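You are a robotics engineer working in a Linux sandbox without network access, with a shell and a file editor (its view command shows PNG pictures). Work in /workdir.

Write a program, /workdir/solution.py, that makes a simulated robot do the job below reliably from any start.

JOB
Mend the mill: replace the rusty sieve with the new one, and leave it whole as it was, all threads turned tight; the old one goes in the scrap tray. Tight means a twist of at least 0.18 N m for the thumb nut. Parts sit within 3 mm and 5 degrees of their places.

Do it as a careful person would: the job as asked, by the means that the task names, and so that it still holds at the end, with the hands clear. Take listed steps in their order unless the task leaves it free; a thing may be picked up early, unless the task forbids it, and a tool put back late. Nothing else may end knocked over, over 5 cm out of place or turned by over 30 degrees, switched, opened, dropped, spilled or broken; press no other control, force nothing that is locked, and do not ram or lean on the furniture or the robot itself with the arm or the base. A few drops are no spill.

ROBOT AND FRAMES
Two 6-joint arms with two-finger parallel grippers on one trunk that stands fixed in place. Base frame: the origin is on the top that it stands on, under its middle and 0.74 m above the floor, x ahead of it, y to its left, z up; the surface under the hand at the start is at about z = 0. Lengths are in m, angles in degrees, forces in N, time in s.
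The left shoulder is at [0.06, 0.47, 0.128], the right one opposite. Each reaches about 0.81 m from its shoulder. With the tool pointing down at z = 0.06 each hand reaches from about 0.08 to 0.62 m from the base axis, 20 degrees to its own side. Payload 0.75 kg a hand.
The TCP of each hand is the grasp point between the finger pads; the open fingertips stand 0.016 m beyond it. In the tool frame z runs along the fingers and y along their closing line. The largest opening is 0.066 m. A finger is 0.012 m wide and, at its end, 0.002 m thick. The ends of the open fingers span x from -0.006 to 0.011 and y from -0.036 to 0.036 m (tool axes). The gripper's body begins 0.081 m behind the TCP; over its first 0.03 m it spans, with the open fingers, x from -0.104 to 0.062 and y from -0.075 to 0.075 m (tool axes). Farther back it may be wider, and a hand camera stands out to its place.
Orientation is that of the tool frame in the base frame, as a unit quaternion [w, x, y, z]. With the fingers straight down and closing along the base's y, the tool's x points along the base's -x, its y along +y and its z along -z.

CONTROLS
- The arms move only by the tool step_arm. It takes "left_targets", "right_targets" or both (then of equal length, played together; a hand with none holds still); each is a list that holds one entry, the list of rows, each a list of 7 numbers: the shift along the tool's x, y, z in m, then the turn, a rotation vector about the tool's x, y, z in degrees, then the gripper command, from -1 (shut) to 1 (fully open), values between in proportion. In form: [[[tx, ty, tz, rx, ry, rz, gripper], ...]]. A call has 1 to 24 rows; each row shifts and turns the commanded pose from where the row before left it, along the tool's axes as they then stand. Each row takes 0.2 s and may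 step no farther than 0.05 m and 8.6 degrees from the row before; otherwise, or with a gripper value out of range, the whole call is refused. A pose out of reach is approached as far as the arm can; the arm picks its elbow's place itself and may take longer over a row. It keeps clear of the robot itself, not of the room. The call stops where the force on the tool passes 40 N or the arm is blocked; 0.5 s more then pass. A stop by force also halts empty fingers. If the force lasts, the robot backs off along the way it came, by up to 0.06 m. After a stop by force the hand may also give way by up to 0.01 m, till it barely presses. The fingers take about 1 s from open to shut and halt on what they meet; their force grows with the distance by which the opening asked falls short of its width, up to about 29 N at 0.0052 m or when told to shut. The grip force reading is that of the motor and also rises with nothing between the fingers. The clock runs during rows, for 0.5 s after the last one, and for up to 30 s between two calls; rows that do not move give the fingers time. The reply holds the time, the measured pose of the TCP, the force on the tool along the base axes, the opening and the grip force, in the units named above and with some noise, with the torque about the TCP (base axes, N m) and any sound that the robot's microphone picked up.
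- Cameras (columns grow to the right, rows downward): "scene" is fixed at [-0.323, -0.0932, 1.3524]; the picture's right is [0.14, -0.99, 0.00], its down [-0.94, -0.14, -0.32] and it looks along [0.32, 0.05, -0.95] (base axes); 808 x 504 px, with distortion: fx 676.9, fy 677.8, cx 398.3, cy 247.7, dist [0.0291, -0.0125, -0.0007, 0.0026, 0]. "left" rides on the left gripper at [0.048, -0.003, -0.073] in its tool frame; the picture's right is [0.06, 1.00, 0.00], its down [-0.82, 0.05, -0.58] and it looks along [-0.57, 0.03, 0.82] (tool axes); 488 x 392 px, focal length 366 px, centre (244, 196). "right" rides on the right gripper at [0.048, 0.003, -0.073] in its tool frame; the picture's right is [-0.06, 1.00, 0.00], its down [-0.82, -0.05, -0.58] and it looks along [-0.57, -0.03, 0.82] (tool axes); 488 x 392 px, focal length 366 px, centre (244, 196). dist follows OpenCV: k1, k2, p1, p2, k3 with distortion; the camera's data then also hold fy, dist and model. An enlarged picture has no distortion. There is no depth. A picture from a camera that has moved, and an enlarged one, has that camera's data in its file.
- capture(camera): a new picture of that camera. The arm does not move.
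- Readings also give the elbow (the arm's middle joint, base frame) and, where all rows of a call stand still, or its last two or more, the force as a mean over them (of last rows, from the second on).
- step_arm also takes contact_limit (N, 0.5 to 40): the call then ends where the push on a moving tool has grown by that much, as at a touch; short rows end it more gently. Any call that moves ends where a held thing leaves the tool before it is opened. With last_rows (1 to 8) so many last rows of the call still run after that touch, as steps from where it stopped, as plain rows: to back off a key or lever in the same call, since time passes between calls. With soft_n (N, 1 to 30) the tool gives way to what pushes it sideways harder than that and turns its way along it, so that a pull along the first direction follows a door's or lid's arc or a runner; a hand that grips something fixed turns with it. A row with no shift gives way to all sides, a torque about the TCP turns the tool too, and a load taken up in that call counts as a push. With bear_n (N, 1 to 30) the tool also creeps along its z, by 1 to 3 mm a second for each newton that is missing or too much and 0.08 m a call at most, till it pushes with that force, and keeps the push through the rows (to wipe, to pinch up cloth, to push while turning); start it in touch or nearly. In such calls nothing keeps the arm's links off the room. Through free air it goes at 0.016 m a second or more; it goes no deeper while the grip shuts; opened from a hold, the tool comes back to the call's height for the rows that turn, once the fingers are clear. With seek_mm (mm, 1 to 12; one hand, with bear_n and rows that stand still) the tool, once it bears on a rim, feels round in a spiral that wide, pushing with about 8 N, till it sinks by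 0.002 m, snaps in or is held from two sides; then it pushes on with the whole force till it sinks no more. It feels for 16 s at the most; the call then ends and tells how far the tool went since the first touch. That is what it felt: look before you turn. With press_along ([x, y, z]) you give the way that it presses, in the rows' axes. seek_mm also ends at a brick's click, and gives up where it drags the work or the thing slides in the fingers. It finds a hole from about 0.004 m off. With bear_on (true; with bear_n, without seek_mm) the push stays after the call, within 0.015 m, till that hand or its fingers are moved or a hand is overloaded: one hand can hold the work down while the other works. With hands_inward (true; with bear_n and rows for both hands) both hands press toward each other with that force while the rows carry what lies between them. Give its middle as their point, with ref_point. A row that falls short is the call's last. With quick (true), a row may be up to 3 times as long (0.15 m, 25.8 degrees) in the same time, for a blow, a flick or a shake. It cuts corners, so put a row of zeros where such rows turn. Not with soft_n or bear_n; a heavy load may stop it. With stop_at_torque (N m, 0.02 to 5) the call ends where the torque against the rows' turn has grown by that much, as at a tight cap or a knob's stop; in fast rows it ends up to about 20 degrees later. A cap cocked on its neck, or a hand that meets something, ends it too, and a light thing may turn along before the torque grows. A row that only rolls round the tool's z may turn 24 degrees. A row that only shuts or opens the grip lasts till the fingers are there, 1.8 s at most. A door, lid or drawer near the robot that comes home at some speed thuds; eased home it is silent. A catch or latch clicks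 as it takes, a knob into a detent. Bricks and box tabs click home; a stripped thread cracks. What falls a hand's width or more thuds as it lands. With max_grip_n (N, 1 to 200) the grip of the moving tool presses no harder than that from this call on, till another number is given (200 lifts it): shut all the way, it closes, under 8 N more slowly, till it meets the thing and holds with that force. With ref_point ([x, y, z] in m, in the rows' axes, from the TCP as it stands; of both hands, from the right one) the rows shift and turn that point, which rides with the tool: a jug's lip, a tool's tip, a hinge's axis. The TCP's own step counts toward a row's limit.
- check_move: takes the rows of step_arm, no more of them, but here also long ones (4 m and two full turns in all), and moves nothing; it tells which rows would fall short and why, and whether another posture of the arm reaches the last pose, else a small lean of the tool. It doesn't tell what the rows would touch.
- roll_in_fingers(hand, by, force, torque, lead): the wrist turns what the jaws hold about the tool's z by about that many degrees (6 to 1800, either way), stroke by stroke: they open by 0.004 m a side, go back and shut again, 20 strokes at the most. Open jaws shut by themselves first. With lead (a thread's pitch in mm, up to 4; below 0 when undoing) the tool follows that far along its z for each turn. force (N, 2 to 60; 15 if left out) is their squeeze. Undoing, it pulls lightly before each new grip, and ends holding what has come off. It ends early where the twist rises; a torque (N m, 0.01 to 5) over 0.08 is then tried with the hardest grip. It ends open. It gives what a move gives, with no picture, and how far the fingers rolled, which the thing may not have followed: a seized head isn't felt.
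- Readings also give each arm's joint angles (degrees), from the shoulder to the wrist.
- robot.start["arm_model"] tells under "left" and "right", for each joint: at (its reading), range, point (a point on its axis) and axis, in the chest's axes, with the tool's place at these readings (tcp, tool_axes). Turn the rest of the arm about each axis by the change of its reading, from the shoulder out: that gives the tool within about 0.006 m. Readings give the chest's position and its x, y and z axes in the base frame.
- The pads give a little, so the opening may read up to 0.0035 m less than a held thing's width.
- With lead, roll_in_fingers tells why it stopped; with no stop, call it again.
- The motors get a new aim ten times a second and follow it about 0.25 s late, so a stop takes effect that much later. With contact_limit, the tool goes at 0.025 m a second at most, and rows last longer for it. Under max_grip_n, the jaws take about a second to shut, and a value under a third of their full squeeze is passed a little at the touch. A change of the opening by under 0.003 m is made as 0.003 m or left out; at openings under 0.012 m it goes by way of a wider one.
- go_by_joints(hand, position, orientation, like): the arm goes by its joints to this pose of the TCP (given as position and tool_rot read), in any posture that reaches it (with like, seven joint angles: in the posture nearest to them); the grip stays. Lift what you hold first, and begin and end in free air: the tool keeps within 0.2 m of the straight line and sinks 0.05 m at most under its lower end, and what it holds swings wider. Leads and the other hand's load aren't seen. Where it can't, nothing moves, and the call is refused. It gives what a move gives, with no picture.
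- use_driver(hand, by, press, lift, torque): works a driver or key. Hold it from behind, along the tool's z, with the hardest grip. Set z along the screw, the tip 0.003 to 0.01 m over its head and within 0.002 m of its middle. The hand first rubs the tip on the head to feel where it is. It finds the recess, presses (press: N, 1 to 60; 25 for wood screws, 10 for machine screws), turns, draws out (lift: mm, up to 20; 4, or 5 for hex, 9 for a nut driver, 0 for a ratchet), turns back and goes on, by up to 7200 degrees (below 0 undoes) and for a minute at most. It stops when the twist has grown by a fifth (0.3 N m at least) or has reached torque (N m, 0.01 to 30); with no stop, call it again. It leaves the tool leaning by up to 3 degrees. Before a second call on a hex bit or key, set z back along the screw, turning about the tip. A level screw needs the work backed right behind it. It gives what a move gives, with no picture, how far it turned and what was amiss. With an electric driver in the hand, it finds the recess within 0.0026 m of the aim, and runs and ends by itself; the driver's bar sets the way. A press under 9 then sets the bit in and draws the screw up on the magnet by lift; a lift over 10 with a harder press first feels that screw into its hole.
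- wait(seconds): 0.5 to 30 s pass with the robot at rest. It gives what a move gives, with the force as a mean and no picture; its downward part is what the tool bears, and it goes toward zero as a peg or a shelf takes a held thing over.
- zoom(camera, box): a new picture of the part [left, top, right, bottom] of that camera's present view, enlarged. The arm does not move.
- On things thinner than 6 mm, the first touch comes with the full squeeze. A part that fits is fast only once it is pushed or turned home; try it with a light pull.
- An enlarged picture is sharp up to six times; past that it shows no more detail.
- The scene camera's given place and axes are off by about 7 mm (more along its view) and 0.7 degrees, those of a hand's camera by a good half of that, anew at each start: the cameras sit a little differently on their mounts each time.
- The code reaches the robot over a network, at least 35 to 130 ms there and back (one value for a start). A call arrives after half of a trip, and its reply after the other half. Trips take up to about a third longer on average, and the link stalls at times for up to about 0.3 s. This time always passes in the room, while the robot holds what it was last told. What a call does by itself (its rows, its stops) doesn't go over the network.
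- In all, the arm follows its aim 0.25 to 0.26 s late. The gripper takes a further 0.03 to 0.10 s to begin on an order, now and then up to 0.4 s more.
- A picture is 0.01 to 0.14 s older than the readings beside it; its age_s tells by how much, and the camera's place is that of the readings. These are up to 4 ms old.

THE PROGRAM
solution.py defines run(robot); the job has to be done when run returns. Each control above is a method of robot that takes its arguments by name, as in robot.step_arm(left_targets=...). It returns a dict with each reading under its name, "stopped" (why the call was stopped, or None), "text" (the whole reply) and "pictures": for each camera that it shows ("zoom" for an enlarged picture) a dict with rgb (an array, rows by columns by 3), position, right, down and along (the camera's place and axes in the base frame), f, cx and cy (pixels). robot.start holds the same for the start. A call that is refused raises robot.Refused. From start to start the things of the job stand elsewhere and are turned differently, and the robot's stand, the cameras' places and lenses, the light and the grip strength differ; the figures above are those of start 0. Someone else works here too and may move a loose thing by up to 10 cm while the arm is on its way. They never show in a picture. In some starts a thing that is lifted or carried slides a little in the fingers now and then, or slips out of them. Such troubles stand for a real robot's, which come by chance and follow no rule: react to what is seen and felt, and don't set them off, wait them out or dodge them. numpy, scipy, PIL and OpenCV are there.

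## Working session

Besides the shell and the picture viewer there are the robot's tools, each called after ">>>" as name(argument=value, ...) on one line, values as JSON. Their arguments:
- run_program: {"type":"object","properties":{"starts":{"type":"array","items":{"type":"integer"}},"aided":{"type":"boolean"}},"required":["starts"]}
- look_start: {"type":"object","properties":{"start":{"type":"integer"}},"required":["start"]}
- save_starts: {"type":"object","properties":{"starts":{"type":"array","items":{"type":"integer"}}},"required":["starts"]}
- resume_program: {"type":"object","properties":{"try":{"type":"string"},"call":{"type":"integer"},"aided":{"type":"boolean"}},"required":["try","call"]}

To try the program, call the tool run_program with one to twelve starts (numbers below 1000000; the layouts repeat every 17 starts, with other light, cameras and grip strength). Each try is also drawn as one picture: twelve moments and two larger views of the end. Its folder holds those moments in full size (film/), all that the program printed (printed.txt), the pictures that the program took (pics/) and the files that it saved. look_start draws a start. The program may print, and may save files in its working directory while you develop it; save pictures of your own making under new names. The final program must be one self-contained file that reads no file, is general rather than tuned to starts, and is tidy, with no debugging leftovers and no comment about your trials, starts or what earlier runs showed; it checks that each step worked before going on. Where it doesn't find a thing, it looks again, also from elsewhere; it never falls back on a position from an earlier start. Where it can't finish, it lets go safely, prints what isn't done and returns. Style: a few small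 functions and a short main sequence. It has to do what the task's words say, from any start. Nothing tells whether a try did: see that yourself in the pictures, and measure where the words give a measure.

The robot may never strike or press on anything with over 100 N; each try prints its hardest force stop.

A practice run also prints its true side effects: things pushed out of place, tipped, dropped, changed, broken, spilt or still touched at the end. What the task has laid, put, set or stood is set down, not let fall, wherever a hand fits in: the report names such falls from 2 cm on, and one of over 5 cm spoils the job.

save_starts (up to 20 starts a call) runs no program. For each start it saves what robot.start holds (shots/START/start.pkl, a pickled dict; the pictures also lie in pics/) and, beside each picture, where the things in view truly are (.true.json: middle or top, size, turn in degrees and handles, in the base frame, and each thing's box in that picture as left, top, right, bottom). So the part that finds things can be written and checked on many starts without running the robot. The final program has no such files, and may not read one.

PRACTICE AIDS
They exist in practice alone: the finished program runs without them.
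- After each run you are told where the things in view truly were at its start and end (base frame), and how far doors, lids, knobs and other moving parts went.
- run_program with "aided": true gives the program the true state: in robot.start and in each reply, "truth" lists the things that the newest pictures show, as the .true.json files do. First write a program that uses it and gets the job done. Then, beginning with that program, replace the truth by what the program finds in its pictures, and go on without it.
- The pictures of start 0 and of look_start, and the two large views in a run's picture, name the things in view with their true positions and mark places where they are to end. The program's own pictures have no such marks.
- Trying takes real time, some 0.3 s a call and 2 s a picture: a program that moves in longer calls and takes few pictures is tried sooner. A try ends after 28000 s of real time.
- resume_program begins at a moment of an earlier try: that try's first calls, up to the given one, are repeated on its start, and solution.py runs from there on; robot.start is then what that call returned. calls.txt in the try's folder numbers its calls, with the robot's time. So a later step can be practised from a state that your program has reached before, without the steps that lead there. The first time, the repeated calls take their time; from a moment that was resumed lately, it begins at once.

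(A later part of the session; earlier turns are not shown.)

>>> run_program(starts=[16,12,3,4,7,13], aided=true)

```text
start 16: the program ran to its end; ended at 424 s after 363 calls; force stops 2, the hardest at 59 N; side effects: none; picture: runs/011_start16/film.png
truly, at the start (base frame, m): food mill bowl middle [0.21, 0.06, 0.046], turned -77.0 degrees; new sieve middle [0.072, -0.261, 0.012], turned -103.0 degrees; paddle crank middle [0.219, -0.002, 0.088], turned -97.0 degrees; thumb nut middle [0.222, 0.012, 0.091], turned -77.0 degrees; rusty sieve middle [0.222, 0.012, 0.048], turned -77.0 degrees; scrap top [0.283, -0.248, 0.004], turned -77.0 degrees; scrap tray middle [0.283, -0.248, 0.011], turned -77.0 degrees; food mill leaflet middle [0.49, 0.147, 0.133], turned -93.0 degrees
truly, at the end (base frame, m): food mill bowl middle [0.203, 0.07, 0.046], turned -60.0 degrees; new sieve middle [0.228, 0.028, 0.048], turned -40.0 degrees; paddle crank middle [0.226, 0.013, 0.088], turned -93.0 degrees; thumb nut middle [0.228, 0.027, 0.093], turned 105.0 degrees; rusty sieve middle [0.277, -0.226, 0.016], turned -100.0 degrees; scrap top [0.282, -0.246, 0.004], turned -77.0 degrees; food mill leaflet middle [0.49, 0.147, 0.133], turned -93.0 degrees; scrap tray middle [0.282, -0.246, 0.011], turned -77.0 degrees

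start 12: the program ran to its end; ended at 395 s after 360 calls; force stops 1, the hardest at 46 N; side effects: none; picture: runs/011_start12/film.png
truly, at the start (base frame, m): food mill bowl middle [0.159, 0.111, 0.046], turned -90.0 degrees; new sieve middle [0.116, -0.245, 0.012], turned -119.0 degrees; paddle crank middle [0.153, 0.049, 0.088], turned -110.0 degrees; thumb nut middle [0.16, 0.062, 0.091], turned -90.0 degrees; rusty sieve middle [0.16, 0.062, 0.048], turned -90.0 degrees; scrap top [0.326, -0.193, 0.004], turned -96.0 degrees; food mill leaflet middle [0.453, 0.179, 0.133], turned -87.0 degrees; scrap tray middle [0.326, -0.193, 0.011], turned -96.0 degrees; canning jar middle [0.54, 0.47, 0.059], turned -76.0 degrees
truly, at the end (base frame, m): food mill bowl middle [0.156, 0.161, 0.046], turned -96.0 degrees; new sieve middle [0.116, -0.245, 0.012], turned -119.0 degrees; paddle crank middle [0.204, 0.072, 0.126], turned -66.0 degrees; brass collar middle [0.185, 0.08, 0.042], turned -61.0 degrees; thumb nut middle [0.206, 0.127, 0.053], turned -90.0 degrees; rusty sieve middle [0.162, 0.09, 0.085], turned -98.0 degrees; scrap top [0.326, -0.193, 0.004], turned -96.0 degrees; food mill leaflet middle [0.453, 0.179, 0.133], turned -87.0 degrees; scrap tray middle [0.326, -0.193, 0.011], turned -96.0 degrees

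start 3: the program ran to its end; ended at 428 s after 361 calls; force stops 2, the hardest at 64 N; side effects: none; picture: runs/011_start3/film.png
truly, at the start (base frame, m): food mill bowl middle [0.192, 0.084, 0.046], turned -93.0 degrees; new sieve middle [0.009, -0.202, 0.012], turned -96.0 degrees; paddle crank middle [0.184, 0.023, 0.088], turned -113.0 degrees; thumb nut middle [0.191, 0.035, 0.091], turned -93.0 degrees; rusty sieve middle [0.191, 0.035, 0.048], turned -93.0 degrees; scrap top [0.209, -0.186, 0.004], turned -79.0 degrees; food mill leaflet middle [0.469, 0.018, 0.133], turned -100.0 degrees; scrap tray middle [0.209, -0.186, 0.011], turned -79.0 degrees
truly, at the end (base frame, m): food mill bowl middle [0.249, -0.136, 0.042], turned -115.0 degrees; new sieve middle [0.19, 0.036, 0.012], turned -36.0 degrees; paddle crank middle [0.183, 0.022, 0.052], turned -111.0 degrees; brass collar middle [0.186, 0.034, 0.04], turned -93.0 degrees; thumb nut middle [0.192, 0.032, 0.056], turned 62.0 degrees; rusty sieve middle [0.035, 0.24, 0.012], turned -92.0 degrees; scrap top [0.208, -0.148, 0.004], turned -77.0 degrees; scrap tray middle [0.208, -0.148, 0.011], turned -77.0 degrees; food mill leaflet middle [0.469, 0.018, 0.133], turned -100.0 degrees

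start 4: the program ran to its end; ended at 410 s after 380 calls; force stops 3, the hardest at 47 N; side effects: fm sieve old was dropped, not set down; picture: runs/011_start4/film.png
truly, at the start (base frame, m): food mill bowl middle [0.21, 0.118, 0.046], turned -88.0 degrees; new sieve middle [0.021, -0.238, 0.012], turned -76.0 degrees; paddle crank middle [0.207, 0.056, 0.088], turned -108.0 degrees; thumb nut middle [0.213, 0.069, 0.091], turned -88.0 degrees; rusty sieve middle [0.213, 0.069, 0.048], turned -88.0 degrees; scrap top [0.234, -0.237, 0.004], turned -54.0 degrees; food mill leaflet middle [0.494, -0.037, 0.133], turned -91.0 degrees; scrap tray middle [0.234, -0.237, 0.011], turned -54.0 degrees
truly, at the end (base frame, m): food mill bowl middle [0.243, -0.179, 0.046], turned -101.0 degrees; new sieve middle [0.212, 0.068, 0.012], turned -22.0 degrees; paddle crank middle [0.205, 0.08, 0.055], turned -74.0 degrees; brass collar middle [0.084, 0.011, 0.011], turned 16.0 degrees; thumb nut middle [0.386, 0.027, 0.016], turned 172.0 degrees; rusty sieve middle [0.239, 0.129, 0.015], turned -73.0 degrees; scrap top [0.266, -0.316, 0.004], turned -28.0 degrees; scrap tray middle [0.266, -0.316, 0.011], turned -28.0 degrees; food mill leaflet middle [0.494, -0.037, 0.133], turned -91.0 degrees

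start 7: the program ran to its end; ended at 421 s after 383 calls; force stops 3, the hardest at 49 N; side effects: none; picture: runs/011_start7/film.png
truly, at the start (base frame, m): food mill bowl middle [0.19, 0.076, 0.046], turned -101.0 degrees; new sieve middle [0.02, -0.232, 0.012], turned -75.0 degrees; paddle crank middle [0.174, 0.016, 0.088], turned -121.0 degrees; thumb nut middle [0.182, 0.027, 0.091], turned -101.0 degrees; rusty sieve middle [0.182, 0.027, 0.048], turned -101.0 degrees; scrap top [0.207, -0.268, 0.004], turned -94.0 degrees; food mill leaflet middle [0.471, 0.029, 0.133], turned -83.0 degrees; scrap tray middle [0.207, -0.268, 0.011], turned -94.0 degrees
truly, at the end (base frame, m): food mill bowl middle [0.256, -0.251, 0.056], turned -140.0 degrees; new sieve middle [0.184, 0.026, 0.012], turned -18.0 degrees; paddle crank middle [0.178, 0.013, 0.052], turned -110.0 degrees; thumb nut middle [0.186, 0.023, 0.044], turned 59.0 degrees; rusty sieve middle [0.044, 0.237, 0.012], turned -112.0 degrees; scrap top [0.239, -0.265, 0.004], turned -97.0 degrees; food mill leaflet middle [0.471, 0.029, 0.133], turned -83.0 degrees; scrap tray middle [0.239, -0.265, 0.011], turned -97.0 degrees

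start 13: the program ran to its end; ended at 398 s after 371 calls; force stops 2, the hardest at 51 N; side effects: none; picture: runs/011_start13/film.png
truly, at the start (base frame, m): food mill bowl middle [0.216, 0.112, 0.046], turned -80.0 degrees; new sieve middle [0.044, -0.167, 0.012], turned -105.0 degrees; paddle crank middle [0.222, 0.05, 0.088], turned -100.0 degrees; thumb nut middle [0.226, 0.064, 0.091], turned -80.0 degrees; rusty sieve middle [0.226, 0.064, 0.048], turned -80.0 degrees; scrap top [0.227, -0.261, 0.004], turned -92.0 degrees; food mill leaflet middle [0.486, 0.159, 0.133], turned -92.0 degrees; scrap tray middle [0.227, -0.261, 0.011], turned -92.0 degrees; canning jar middle [0.54, 0.47, 0.059], turned -76.0 degrees
truly, at the end (base frame, m): food mill bowl middle [0.217, 0.11, 0.046], turned -81.0 degrees; new sieve middle [0.227, 0.061, 0.048], turned -47.0 degrees; paddle crank middle [0.278, 0.329, 0.048], turned -105.0 degrees; brass collar middle [0.28, 0.345, 0.036], turned -86.0 degrees; thumb nut middle [0.275, 0.253, 0.01], turned 80.0 degrees; rusty sieve middle [0.241, -0.274, 0.016], turned -126.0 degrees; scrap top [0.227, -0.261, 0.004], turned -92.0 degrees; food mill leaflet middle [0.486, 0.159, 0.133], turned -92.0 degrees; scrap tray middle [0.227, -0.261, 0.011], turned -92.0 degrees
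```

```bash
cd /workdir; ls; ls runs; wc -l dev/*.py solution.py; cat solution.py
```

```text
dev
pics
runs
shots
solution.py
start0
002_start1
003_start14
003_start9
004_start0
004_start12
004_start16
005_start0
005_start1
005_start12
005_start16
006_start12
006_start16
007_start12
007_start16
008_start12
008_start16
009_start12
009_start16
010_start12
010_start16
010_start3
011_start12
011_start13
011_start16
011_start3
011_start4
011_start7
   83 dev/arm.py
   31 dev/cal1.py
   39 dev/cal2.py
   34 dev/holes.py
   14 dev/k2.py
   13 dev/kfit.py
   60 dev/lib0.py
   13 dev/mont.py
   29 dev/parts.py
    6 dev/plot.py
   37 dev/pnp.py
   20 dev/sheet.py
   22 dev/sieve.py
   51 dev/tips.py
   22 dev/tips2.py
   66 dev/vis.py
  254 solution.py
  794 total
import numpy as np, cv2
from scipy.spatial import cKDTree
from scipy.spatial.transform import Rotation
UP = np.array([0.0, 0.0, 1.0])
def turn(v): return Rotation.from_rotvec(v, degrees=True).as_matrix()
def turn_of(R): return Rotation.from_matrix(R).as_rotvec(degrees=True)
def unit(v): return v/np.linalg.norm(v,axis=-1,keepdims=True)
class View:
    def __init__(s,pic,eye=None,axes=None):
        s.rgb=pic['rgb']; s.f=pic['f']; s.c=np.array([pic['cx'],pic['cy']])-0.5
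        s.eye=np.array(pic['position']) if eye is None else eye
        s.axes=np.array([pic['right'],pic['down'],pic['along']]).T if axes is None else axes
        r,g,b=cv2.split(np.log(cv2.GaussianBlur(s.rgb.astype(np.float32),(0,0),0.8)+12))
        grey=cv2.GaussianBlur(s.rgb.astype(np.float32).mean(2),(0,0),0.7)+12
        s.tones=cv2.merge([grey,g-b,r-g])
        s.open=np.ones(s.rgb.shape[:2],np.float32)
    def project(s,P):
        d=(np.asarray(P)-s.eye)@s.axes
        return s.c+s.f*d[...,:2]/np.maximum(d[...,2:],1e-3)
    def rays(s,uv):
        d=(np.asarray(uv,float)-s.c)/s.f
        return d@s.axes[:,:2].T+s.axes[:,2]
    def on_level(s,uv,z):
        d=s.rays(uv); return s.eye+d*(z-s.eye[2])/d[...,2:]
def sample(img,uv):
    uv=np.asarray(uv,np.float32); return cv2.remap(img,uv[...,0],uv[...,1],cv2.INTER_LINEAR)
ANY,LIGHTER,DARKER,YELLOWER,LESS_RED=0,1,2,3,4
def circle(r,z,kind=ANY,n=90,arc=(0,360)):
    a=np.radians(np.linspace(*arc,n,endpoint=False)); c,s=np.cos(a),np.sin(a)
    return np.c_[r*c,r*s,z+0*a,-s,c,0*a,kind+0*a]
def find_edges(view,uv,normal,kind,reach):
    steps=np.arange(-reach-1.5,reach+1.6,0.5); line=uv[:,None]+steps[:,None]*normal[:,None]
    t=sample(view.tones,line); ok=sample(view.open,line)>0.99
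    d=t[:,4:]-t[:,:-4]; ok=ok[:,4:]&ok[:,:-4]; steps=steps[2:-2]
    level=cv2.blur(t[...,0],(13,1))[:,2:-2]+1
    d[...,0]/=level
    S=np.stack([np.sqrt(d[...,0]**2+d[...,1]**2+d[...,2]**2),d[...,0],-d[...,0],d[...,1]-np.maximum(d[...,2],0),-d[...,2]])[kind.astype(int),np.arange(len(uv))]*ok
    peak=(S[:,1:-1]>=S[:,:-2])&(S[:,1:-1]>S[:,2:])&ok[:,2:]&ok[:,:-2]
    score=np.sqrt(np.maximum(S[:,1:-1],0))*peak*np.exp(-0.5*(steps[1:-1]/reach)**2)
    i=np.arange(len(uv)); j=score.argmax(1)+1
    a,b,c=S[i,j-1],S[i,j],S[i,j+1]
    off=steps[j]+0.25*np.clip((c-a)/np.maximum(2*b-a-c,1e-6),-1,1)
    return off,np.clip((b-0.04)/0.08,0,1)*(score.max(1)>0),ok[:,len(steps)//2]
def measure(view,O,p,R,reach):
    P=p+O[:,:3]@R.T; uv=view.project(P); t=unit(view.project(P+1e-4*O[:,3:6]@R.T)-uv); n=np.c_[-t[:,1],t[:,0]]
    return (uv,n)+find_edges(view,uv,n,O[:,6],reach)
def fit_outline(view,O,p,R,slack,reaches):
    x=np.zeros(6); slack=np.array(slack,float)
    pose=lambda x:(p+x[:3]*slack[:3],turn(x[3:]*slack[3:])@R)
    def pix(x): q,Q=pose(x); return view.project(q+O[:,:3]@Q.T)
    for reach in reaches:
        uv,n,off,w,vis=measure(view,O,*pose(x),reach)
        J=np.stack([((pix(x+1e-3*e)-uv)*n).sum(1)*1e3 for e in np.eye(6)],1)
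        dx=np.zeros(6)
        for sc in np.geomspace(reach,max(reach/8,0.4),6):
            W=w/(1+((off-J@dx)/sc)**2)**2/sc**2*0.3
            dx=np.linalg.solve(J.T@(W[:,None]*J)+np.eye(6),J.T@(W*off)-x)
        x+=dx
    good=(abs(off-J@dx)<0.8)&(w>0.2)
    return (*pose(x),good.sum()/max(vis.sum(),1),vis.mean())
def draw(view,O,p,R,k=1,im=None,col=(0,255,0)):
    if im is None: im=cv2.resize(view.rgb[:,:,::-1],None,fx=k,fy=k,interpolation=cv2.INTER_CUBIC)
    for u in view.project(p+O[:,:3]@R.T):
        u=np.round((u+.5)*k-.5).astype(int)
        if 0<=u[0]<im.shape[1] and 0<=u[1]<im.shape[0]: cv2.circle(im,tuple(map(int,u)),1 if k>1 else 0,col,-1)
    return im
JOINTS=[0,1,3,4,5,6]
PLAY=np.radians([0.08,0.7,0.4,0.1,0.25,0.2])
def attitude(heading,lean=0.0): return Rotation.from_euler('ZY',[heading,-lean],degrees=True).as_matrix()@np.diag([-1.,1,-1])
def bearing(v): return np.degrees(np.arctan2(v[1],v[0]))
def toward(a): return np.array([np.cos(np.radians(a)),np.sin(np.radians(a)),0])
def line(a,b,kind=ANY,n=12):
    a,b=np.array(a,float),np.array(b,float); t=(np.arange(n)[:,None]+.5)/n
    return np.c_[a+(b-a)*t,np.tile(unit(b-a),(n,1)),np.full(n,kind)]
def finger_corners(width,side):
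    return np.array([[0.0121,0.0104,-0.004],[0.0087,0,0.016],[-0.0018,0,0.016],[-0.0089,0.0019,-0.004]])*[1,side,1]+[0,side*width/2,0]
class Arm:
    def __init__(s,robot,name):
        s.robot,s.name=robot,name; s.model=robot.start['arm_model'][name]
        s.shoulder=np.array(s.model['point'][1])+robot.start['chest position']
        s.grip=1.0; s.strain=np.zeros(6); s.offsets=np.zeros(6); s.note(robot.start); s.aim_p,s.aim_R=s.p,s.R
        v=View(robot.start['pictures'][name]); s.cam_axes=s.R.T@v.axes; s.cam_given=s.R.T@(v.eye-s.p); s.cam_true=s.cam_given
    def note(s,r):
        s.reply=r; g=lambda k:np.array(r[s.name+'_'+k])
        s.width,s.force,s.torque,s.joints=float(g('gripper_width')),g('contact_force'),g('ft_torque'),g('joint angles')
        s.place(g('position'),Rotation.from_quat(g('tool_rot')[[1,2,3,0]]).as_matrix())
        return r
    def place(s,p,R):
        s.read_p,s.read_R=p,R; x=s.jacobian()@s.offsets; s.p,s.R=p+x[:3],turn(np.degrees(x[3:]))@R
    def jacobian(s):
        m=s.model; R,t=np.eye(3),np.zeros(3); axes,points=[],[]
        for j in JOINTS:
            a,o=np.array(m['axis'][j]),np.array(m['point'][j]); axes.append(R@a); points.append(R@o+t)
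            Q=turn(a*(s.joints[j]-m['at'][j])); t,R=R@(o-Q@o)+t,R@Q
        return np.vstack([np.cross(axes,R@m['tcp']+t-np.array(points)).T,np.transpose(axes)])
    def play(s,rows,**kw):
        for i in range(0,len(rows),24):
            r=s.note(s.robot.step_arm(**{s.name+'_targets':[[[float(x) for x in row] for row in rows[i:i+24]]]},**kw))
            if r['stopped']:
                s.aim_p,s.aim_R=s.read_p,s.read_R; s.show('STOP'); return r['stopped']
        for row in rows: s.aim_p,s.aim_R=s.aim_p+s.aim_R@row[:3],s.aim_R@turn(row[3:6])
    def shift(s,dp,dr=(0,0,0),step=0.04,**kw):
        dp=np.array(dp,float); v=s.aim_R.T@dr; n=int(max(1,np.ceil(np.linalg.norm(dp)/step),np.ceil(np.linalg.norm(v)/8.5)))
        return s.play([[*(s.aim_R@turn(v*i/n)).T@dp/n,*v/n,s.grip] for i in range(n)],**kw)
    def move(s,p,R=None,**kw):
        return s.shift(p-s.p+s.read_p-s.aim_p,(0,0,0) if R is None else turn_of(s.read_R@s.R.T@R@s.aim_R.T),**kw)
    def lag(s): return s.read_p[2]-s.aim_p[2]
    def glide(s,p,R=None,step=0.02,tol=0.0007,ztol=0.001,press=0.014,tries=6):
        way=np.sign(p[2]-s.p[2]); H=[]
        for i in range(int(abs(p[2]-s.p[2])/step)+tries):
            e=p-s.p; H.append('%.1f,%.1f,%.1f|%.0f,%.0f'%(*(e*1e3),s.lag()*1e3,s.force[2]))
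            left=e[2]*way
            if (left<ztol and np.hypot(*e[:2])<tol) or -way*s.lag()>press+(0.008 if way>0 else 0): break
            dz=0 if left<ztol else way*(min(left,step)+max(0,0.003+way*s.lag()))
            dr=np.zeros(3) if R is None else turn_of(R@s.R.T)
            if s.shift([*np.clip(0.9*e[:2],-0.004,0.004),dz],dr*(np.linalg.norm(dr)>0.8),step=0.006): break
        print('  glide',' '.join(H))
    def jaws(s,width,**kw):
        s.grip=float(np.clip(width/0.033-1,-1,1)); return s.shift((0,0,0),**kw)
    def look(s,tag=''):
        r=s.robot.capture(camera=s.name); v=View(r['pictures'][s.name])
        R=Rotation.from_matrix(v.axes@s.cam_axes.T).as_matrix(); s.place(v.eye-R@s.cam_given,R); v.eye,v.axes=s.p+s.R@s.cam_true,s.R@s.cam_axes
        LOG.append(dict(tag=tag,h=s.name,pic=r['pictures'][s.name],eye=v.eye,p=s.p,R=s.R,w=s.width,q=s.joints,truth=r.get('truth'),axes=v.axes))
        mask_fingers(v,s.p,s.R,s.width)
        return v
    def calibrate(s):
        v=s.look('tips'); v.open[:]=1; O=[]
        for side in (-1,1):
            C=finger_corners(s.width,side); O+=[line(C[i]+(C[i+1]-C[i])*.1,C[i]+(C[i+1]-C[i])*.9,LIGHTER if side>0 else DARKER,20) for i in range(3)]
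        p,R,q,_=fit_outline(v,np.vstack(O),s.p,s.R,[.004]*3+[.2,.2,.4],(30,20,10,5,3,2))
        s.cam_true=s.cam_true-s.R.T@(p+(R-s.R)@[.003,0,.016]-s.p); print('cal',s.name,(s.cam_true-s.cam_given)*1e3,q)
    def show(s,tag=''):
        r=s.reply; extra=[l for l in r['text'].split('\n') if not l.startswith(('left','right','chest','time_s'))]
        print(f"{r['time_s']:.1f} {s.name} {tag} p",np.round(s.p*1e3,1),'F',s.force,'T',s.torque,'w',s.width,r[s.name+'_grasp_force'],'j7',s.joints[6],extra or '')
def mask_fingers(v,p,R,width):
    for side in (-1,1):
        U,A,B,L=v.project(p+finger_corners(width,side)@R.T); U=A+(U-A)*4; L=B+(L-B)*4
        cv2.fillPoly(v.open,[np.int32([U,A,B,L,[U[0],L[1]]])],0)
    v.open=cv2.erode(v.open,np.ones((7,7)))
LOG=[]
import pickle
np.set_printoptions(precision=2,suppress=True,linewidth=200)
def done():
    pickle.dump(LOG,open('log.pkl','wb')); print(' '*3000)
def truth(r): return {t['name']:t for t in r['truth']}
def tshow(*names):
    T=truth(LOG[-1])
    for n in names:
        if n in T: t=T[n]; print('   true',n,t['centre'],t['yaw'],t['tilt'],t['foot_top_z'])
RIM_Z=0.0875
MILL_COARSE=circle(0.0962,RIM_Z,YELLOWER,120)
MILL_FINE=np.vstack([circle(0.0962,RIM_Z,ANY,120),circle(0.0904,RIM_Z+.0002,ANY,120),circle(0.0588,RIM_Z-0.0479,DARKER,90)])
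def find_mill(a,p):
    v=a.look('mill'); R=np.eye(3)
    p,R,q0,_=fit_outline(v,MILL_COARSE,p,R,[.01]*3+[3,3,0],(40,25,12,6,3))
    p,R,q,vis=fit_outline(v,MILL_FINE,p,R,[.01]*3+[3,3,0],(3,2,2))
    LOG[-1]['mill']=(p,R)
    print('mill',(p+R@[0,0,.09])*1e3,turn_of(R),round(q0,2),round(q,2),round(vis,2))
    return p,R

def survey(a,p,poses):
    A,b=[np.c_[np.diag(1/np.radians([1,1,1.5,2.5,2.5,2.5])),np.zeros((6,3))],np.eye(9)[8:]/0.002],[np.zeros(7)]
    for d,R in poses:
        a.move(p+d,R); p,M=find_mill(a,p); J=a.jacobian(); c=p+M@[0,0,0.07]
        Jp=J[:3]+np.cross(J[3:].T,c-a.p).T; tilt=np.cross(M[:,2],UP)[:2]
        A+=[np.c_[Jp,-np.eye(3)]/0.0006,np.c_[J[3:5],np.zeros((2,3))]/0.003]; b+=[(Jp@a.offsets-c+0.07*UP)/0.0006,(J[3:5]@a.offsets+tilt)/0.003]
        x=np.linalg.lstsq(np.vstack(A+[np.c_[J[:3],np.zeros((3,3))]/0.008]),np.concatenate(b+[np.zeros(3)]),rcond=None)[0]
        a.offsets=x[:6]; p=x[6:]; a.place(a.read_p,a.read_R)
    print('offsets',np.degrees(x[:6]),p*1e3,'res',np.std(np.vstack(A)@x-np.concatenate(b)).round(2))
    return p
def start(robot):
    T=truth(robot.start); A=[Arm(robot,h) for h in ('left','right')]
    for a in A:
        a.move(np.array([0.28,a.shoulder[1],0.22]),attitude(-40*np.sign(a.shoulder[1]))); a.calibrate()
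    return T,A
def run(robot):
    try: main(robot)
    finally: done()
HOLES=np.vstack([circle(r,0.004,n=n)[:,:3] for n,r in zip((14,20,26,32,38),np.linspace(0.019,0.0458,5))])
def dark_dots(view,size):
    g=view.tones[...,0]; k=int(size*2.2)|1
    depth=1-g/cv2.morphologyEx(g,cv2.MORPH_CLOSE,cv2.getStructuringElement(cv2.MORPH_ELLIPSE,(k,k)))
    n,lab,st,cen=cv2.connectedComponentsWithStats(np.uint8((depth>0.25)&(view.open>0)))
    w,h,a=st[:,2],st[:,3],st[:,4]
    return cen[(a>0.12*size**2)&(a<2*size**2)&(a>0.5*w*h)&(np.maximum(w,h)<2.6*np.minimum(w,h))]
def fit_holes(view,p,R):
    dots=dark_dots(view,0.0034*view.f/((p-view.eye)@view.axes[:,2]))
    dots=dots[np.linalg.norm(view.on_level(dots,p[2]+0.004)-p,axis=1)<0.052]
    if len(dots)<15: return p,R,0
    miss=lambda p,R:cKDTree(view.project(p+HOLES@R.T)).query(dots)
    R=min((R@turn(UP*a) for a in np.arange(0,180,1.5)),key=lambda R:np.minimum(miss(p,R)[0],5).mean())
    for sc in (4,3,2,1,1,0.7):
        d,j=miss(p,R); pix=lambda x:view.project(p+x[:3]*1e-3+HOLES[j]@(turn(x[3:])@R).T).ravel()
        u=pix(np.zeros(6)); J=np.stack([(pix(e*0.01)-u)*100 for e in np.eye(6)],1); W=np.repeat(1/(1+(d/sc)**2),2)
        x=np.linalg.lstsq(J*W[:,None],(dots.ravel()-u)*W,rcond=None)[0]; p,R=p+x[:3]*1e-3,turn(x[3:])@R
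    return p,R,(miss(p,R)[0]<1).sum()
def find_sieve(a,p):
    v=a.look('sieve')
    p,R,q,vis=fit_outline(v,circle(0.056,0.004,YELLOWER),p,np.eye(3),[.01,.01,.005,2,2,0],(40,25,12,6,3))
    p,R,n=fit_holes(v,p,R); print('sieve',p*1e3,np.degrees(R[:2,2]),round(q,2),n); return p,R
def near_mill(a,p):
    v=a.look('mill'); p,R,q,vis=fit_outline(v,MILL_FINE,p,np.eye(3),[.003,.003,.001,.3,.3,0],(12,8,4,2,2)); LOG[-1]['mill']=(p,R)
    c=p+R@[0,0,.08]-.08*UP; print('mill',c*1e3,round(q,2)); return c
def far_mill(a,p):
    p,R=find_mill(a,p); return p+R@[0,0,.08]-.08*UP
def grasp(a,foot,h,R,width,name):
    t=foot+h*UP-0.003*R[:,0]; a.jaws(width+0.016); a.move(t+max(0.025,0.1-t[2] if foot[2]>0.02 else 0)*UP,R,step=0.02); a.look('pre '+name); a.glide(t,R); a.look('at '+name)
    a.jaws(0); a.show('shut '+name); a.look('shut '+name); tshow(name); d=a.R.T@(foot-a.p); d[1]=0; return d
def lift(a,z,name):
    a.glide(np.r_[a.p[:2],z],step=0.012,tol=0.01,ztol=0.004); a.look('held '+name); tshow(name,'food mill bowl')
def put(a,foot,d,R,name,high=0.14,width=0.05):
    t=foot-R@d; a.move(np.r_[t[:2],high],R); a.look('held '+name); a.move(t+0.02*UP,R,step=0.02); a.look('held '+name); a.glide(t-0.008*UP,R,step=0.006); a.show('down'); tshow(name)
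    a.shift(UP*max(0,a.lag()-0.004)); a.jaws(width); a.look('let '+name); a.move(t+0.05*UP,R,step=0.02); a.look('lie '+name); tshow(name); a.move(np.r_[t[:2],high],R); a.look('lie '+name)
def insert(a,p,z,d,R,name,width):
    t=p-R@d; a.move(t+0.12*UP,R); a.look('held '+name); a.glide(t+0.096*UP,R); a.look('hover '+name); tshow(name,'rusty sieve','new sieve')
    a.glide(t+max(z-0.005,0.08)*UP,step=0.004,tol=0.01); a.look('enter '+name); tshow(name)
    if z<0.08: a.glide(t+(z-0.004)*UP,step=0.008,tol=0.01); a.show('in'); a.look('in '+name); tshow(name,'food mill bowl')
    if width:
        a.shift(UP*max(0,a.lag()-0.004)); a.jaws(width+0.016); a.move(np.r_[t[:2],0.14],R,step=0.015); a.look('on '+name); tshow(name)
def stroke(a,way):
    g=0.044/0.033-1; roll=lambda w,g:[[0,0,0,0,0,22.5*w,g]]*8
    a.play([[0]*6+[-1],[0,0,0.004,0,0,0,-1]]+roll(way,-1)+[[0,0,-0.004+way*0.000625,0,0,0,-1],[0]*6+[g]]+roll(-way,g)); a.grip=g
def main(robot):
    T,A=start(robot)
    p0=np.array(T['rusty sieve']['centre'])*[1,1,0]; knob=T['paddle crank']['yaw']
    a,b=A; h=bearing(p0-a.shoulder); H=attitude(h-12)
    p=survey(a,p0,[(-b*toward(k)+z*UP,attitude(k,l)) for k,l,b,z in ((h,0,0.08,0.21),(h,15,0.12,0.18),(30,0,0.04,0.18),(h-12,0,0.02,0.16))])
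    spots={'thumb nut':np.array([0.27,0.25,p[2]]),'brass collar':np.array([0.29,0.34,p[2]]),'paddle crank':np.array([0.03,0.22,p[2]])}
    a.jaws(0.044); a.move(p+0.125*UP,H); p=near_mill(a,p); a.glide(p+0.102*UP,H)
    for i in range(13):
        stroke(a,-1); p=near_mill(a,p); a.show('stroke lag %.1f'%(a.lag()*1e3)); tshow('thumb nut','food mill bowl')
        if np.hypot(*(p-a.p)[:2])>0.0015: a.glide(np.r_[p[:2],a.p[2]])
    a.move(p+0.13*UP,H)
    items=(('thumb nut',0.0895,0.0205,0.031,H),('brass collar',0.07,0.0185,0.024,H),('paddle crank',0.04,0.035,0.031,attitude(knob)))
    for name,z,hh,w,R in items:
        a.move(p+0.14*UP,R); p=near_mill(a,p)
        d=grasp(a,p+z*UP,hh,R,w,name); lift(a,0.115+hh,name); put(a,spots[name],d,R,name,0.125+hh)
    a.jaws(0.066); a.move(np.array([0.28,0.47,0.22]),attitude(-40))
    hb=bearing(p0-b.shoulder); lean=12 if np.linalg.norm((p0-b.shoulder)[:2])>0.52 else 0; B=attitude(hb,lean)
    q=survey(b,p0,[(-k*toward(hb)+z*UP,attitude(hb,l)@turn(UP*r)) for r,l,k,z in ((0,lean,0.11,0.2),(0,lean+12,0.13,0.17),(70,lean,0.05,0.18),(0,lean,0.04,0.15))])
    d=grasp(b,q+0.036*UP,0.024,B,0.022,'rusty sieve'); lift(b,0.135,'rusty sieve')
    put(b,np.array(T['scrap']['top'])+q-p0,d,attitude(30,lean),'rusty sieve',0.145)
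    s=np.array(T['new sieve']['centre'])*[1,1,0]; S=attitude(20,lean); b.jaws(0.066)
    b.move(s-S@[-0.035,0,0.1],S); s,_=find_sieve(b,s); b.move(s-S@[-0.015,0,0.06],S); s,_=find_sieve(b,s)
    d=grasp(b,s,0.024,S,0.022,'new sieve'); b.move(np.r_[s[:2],0.145],S); b.look('held new sieve'); b.move(np.array([0.18,-0.17,0.15]),B)
    insert(b,q,0.036,d,B,'new sieve',0.022); b.move(np.array([0.28,-0.47,0.22]),attitude(40))
    for name,z,hh,w,R in items[::-1]:
        a.move(p+0.16*UP,R); p=far_mill(a,p); a.move(p+0.135*UP,R); p=near_mill(a,p); a.move(spots[name]+0.16*UP,R); a.look('lie '+name)
        d=grasp(a,spots[name],hh,R,w,name); a.move(np.r_[a.p[:2],0.13+hh],R)
        insert(a,p,z,d,R,name,0 if name=='thumb nut' else w)
    a.shift(UP*max(0,a.lag()-0.004)); a.jaws(0.044); a.play([[0,0,0,0,0,-22.5,a.grip]]*8); p=near_mill(a,p); tshow('thumb nut'); a.glide(np.r_[p[:2],a.p[2]])
    for i in range(10):
        stroke(a,1); p=near_mill(a,p); a.show('stroke lag %.1f'%(a.lag()*1e3)); tshow('thumb nut','food mill bowl')
        if np.hypot(*(p-a.p)[:2])>0.0015: a.glide(np.r_[p[:2],a.p[2]])
```

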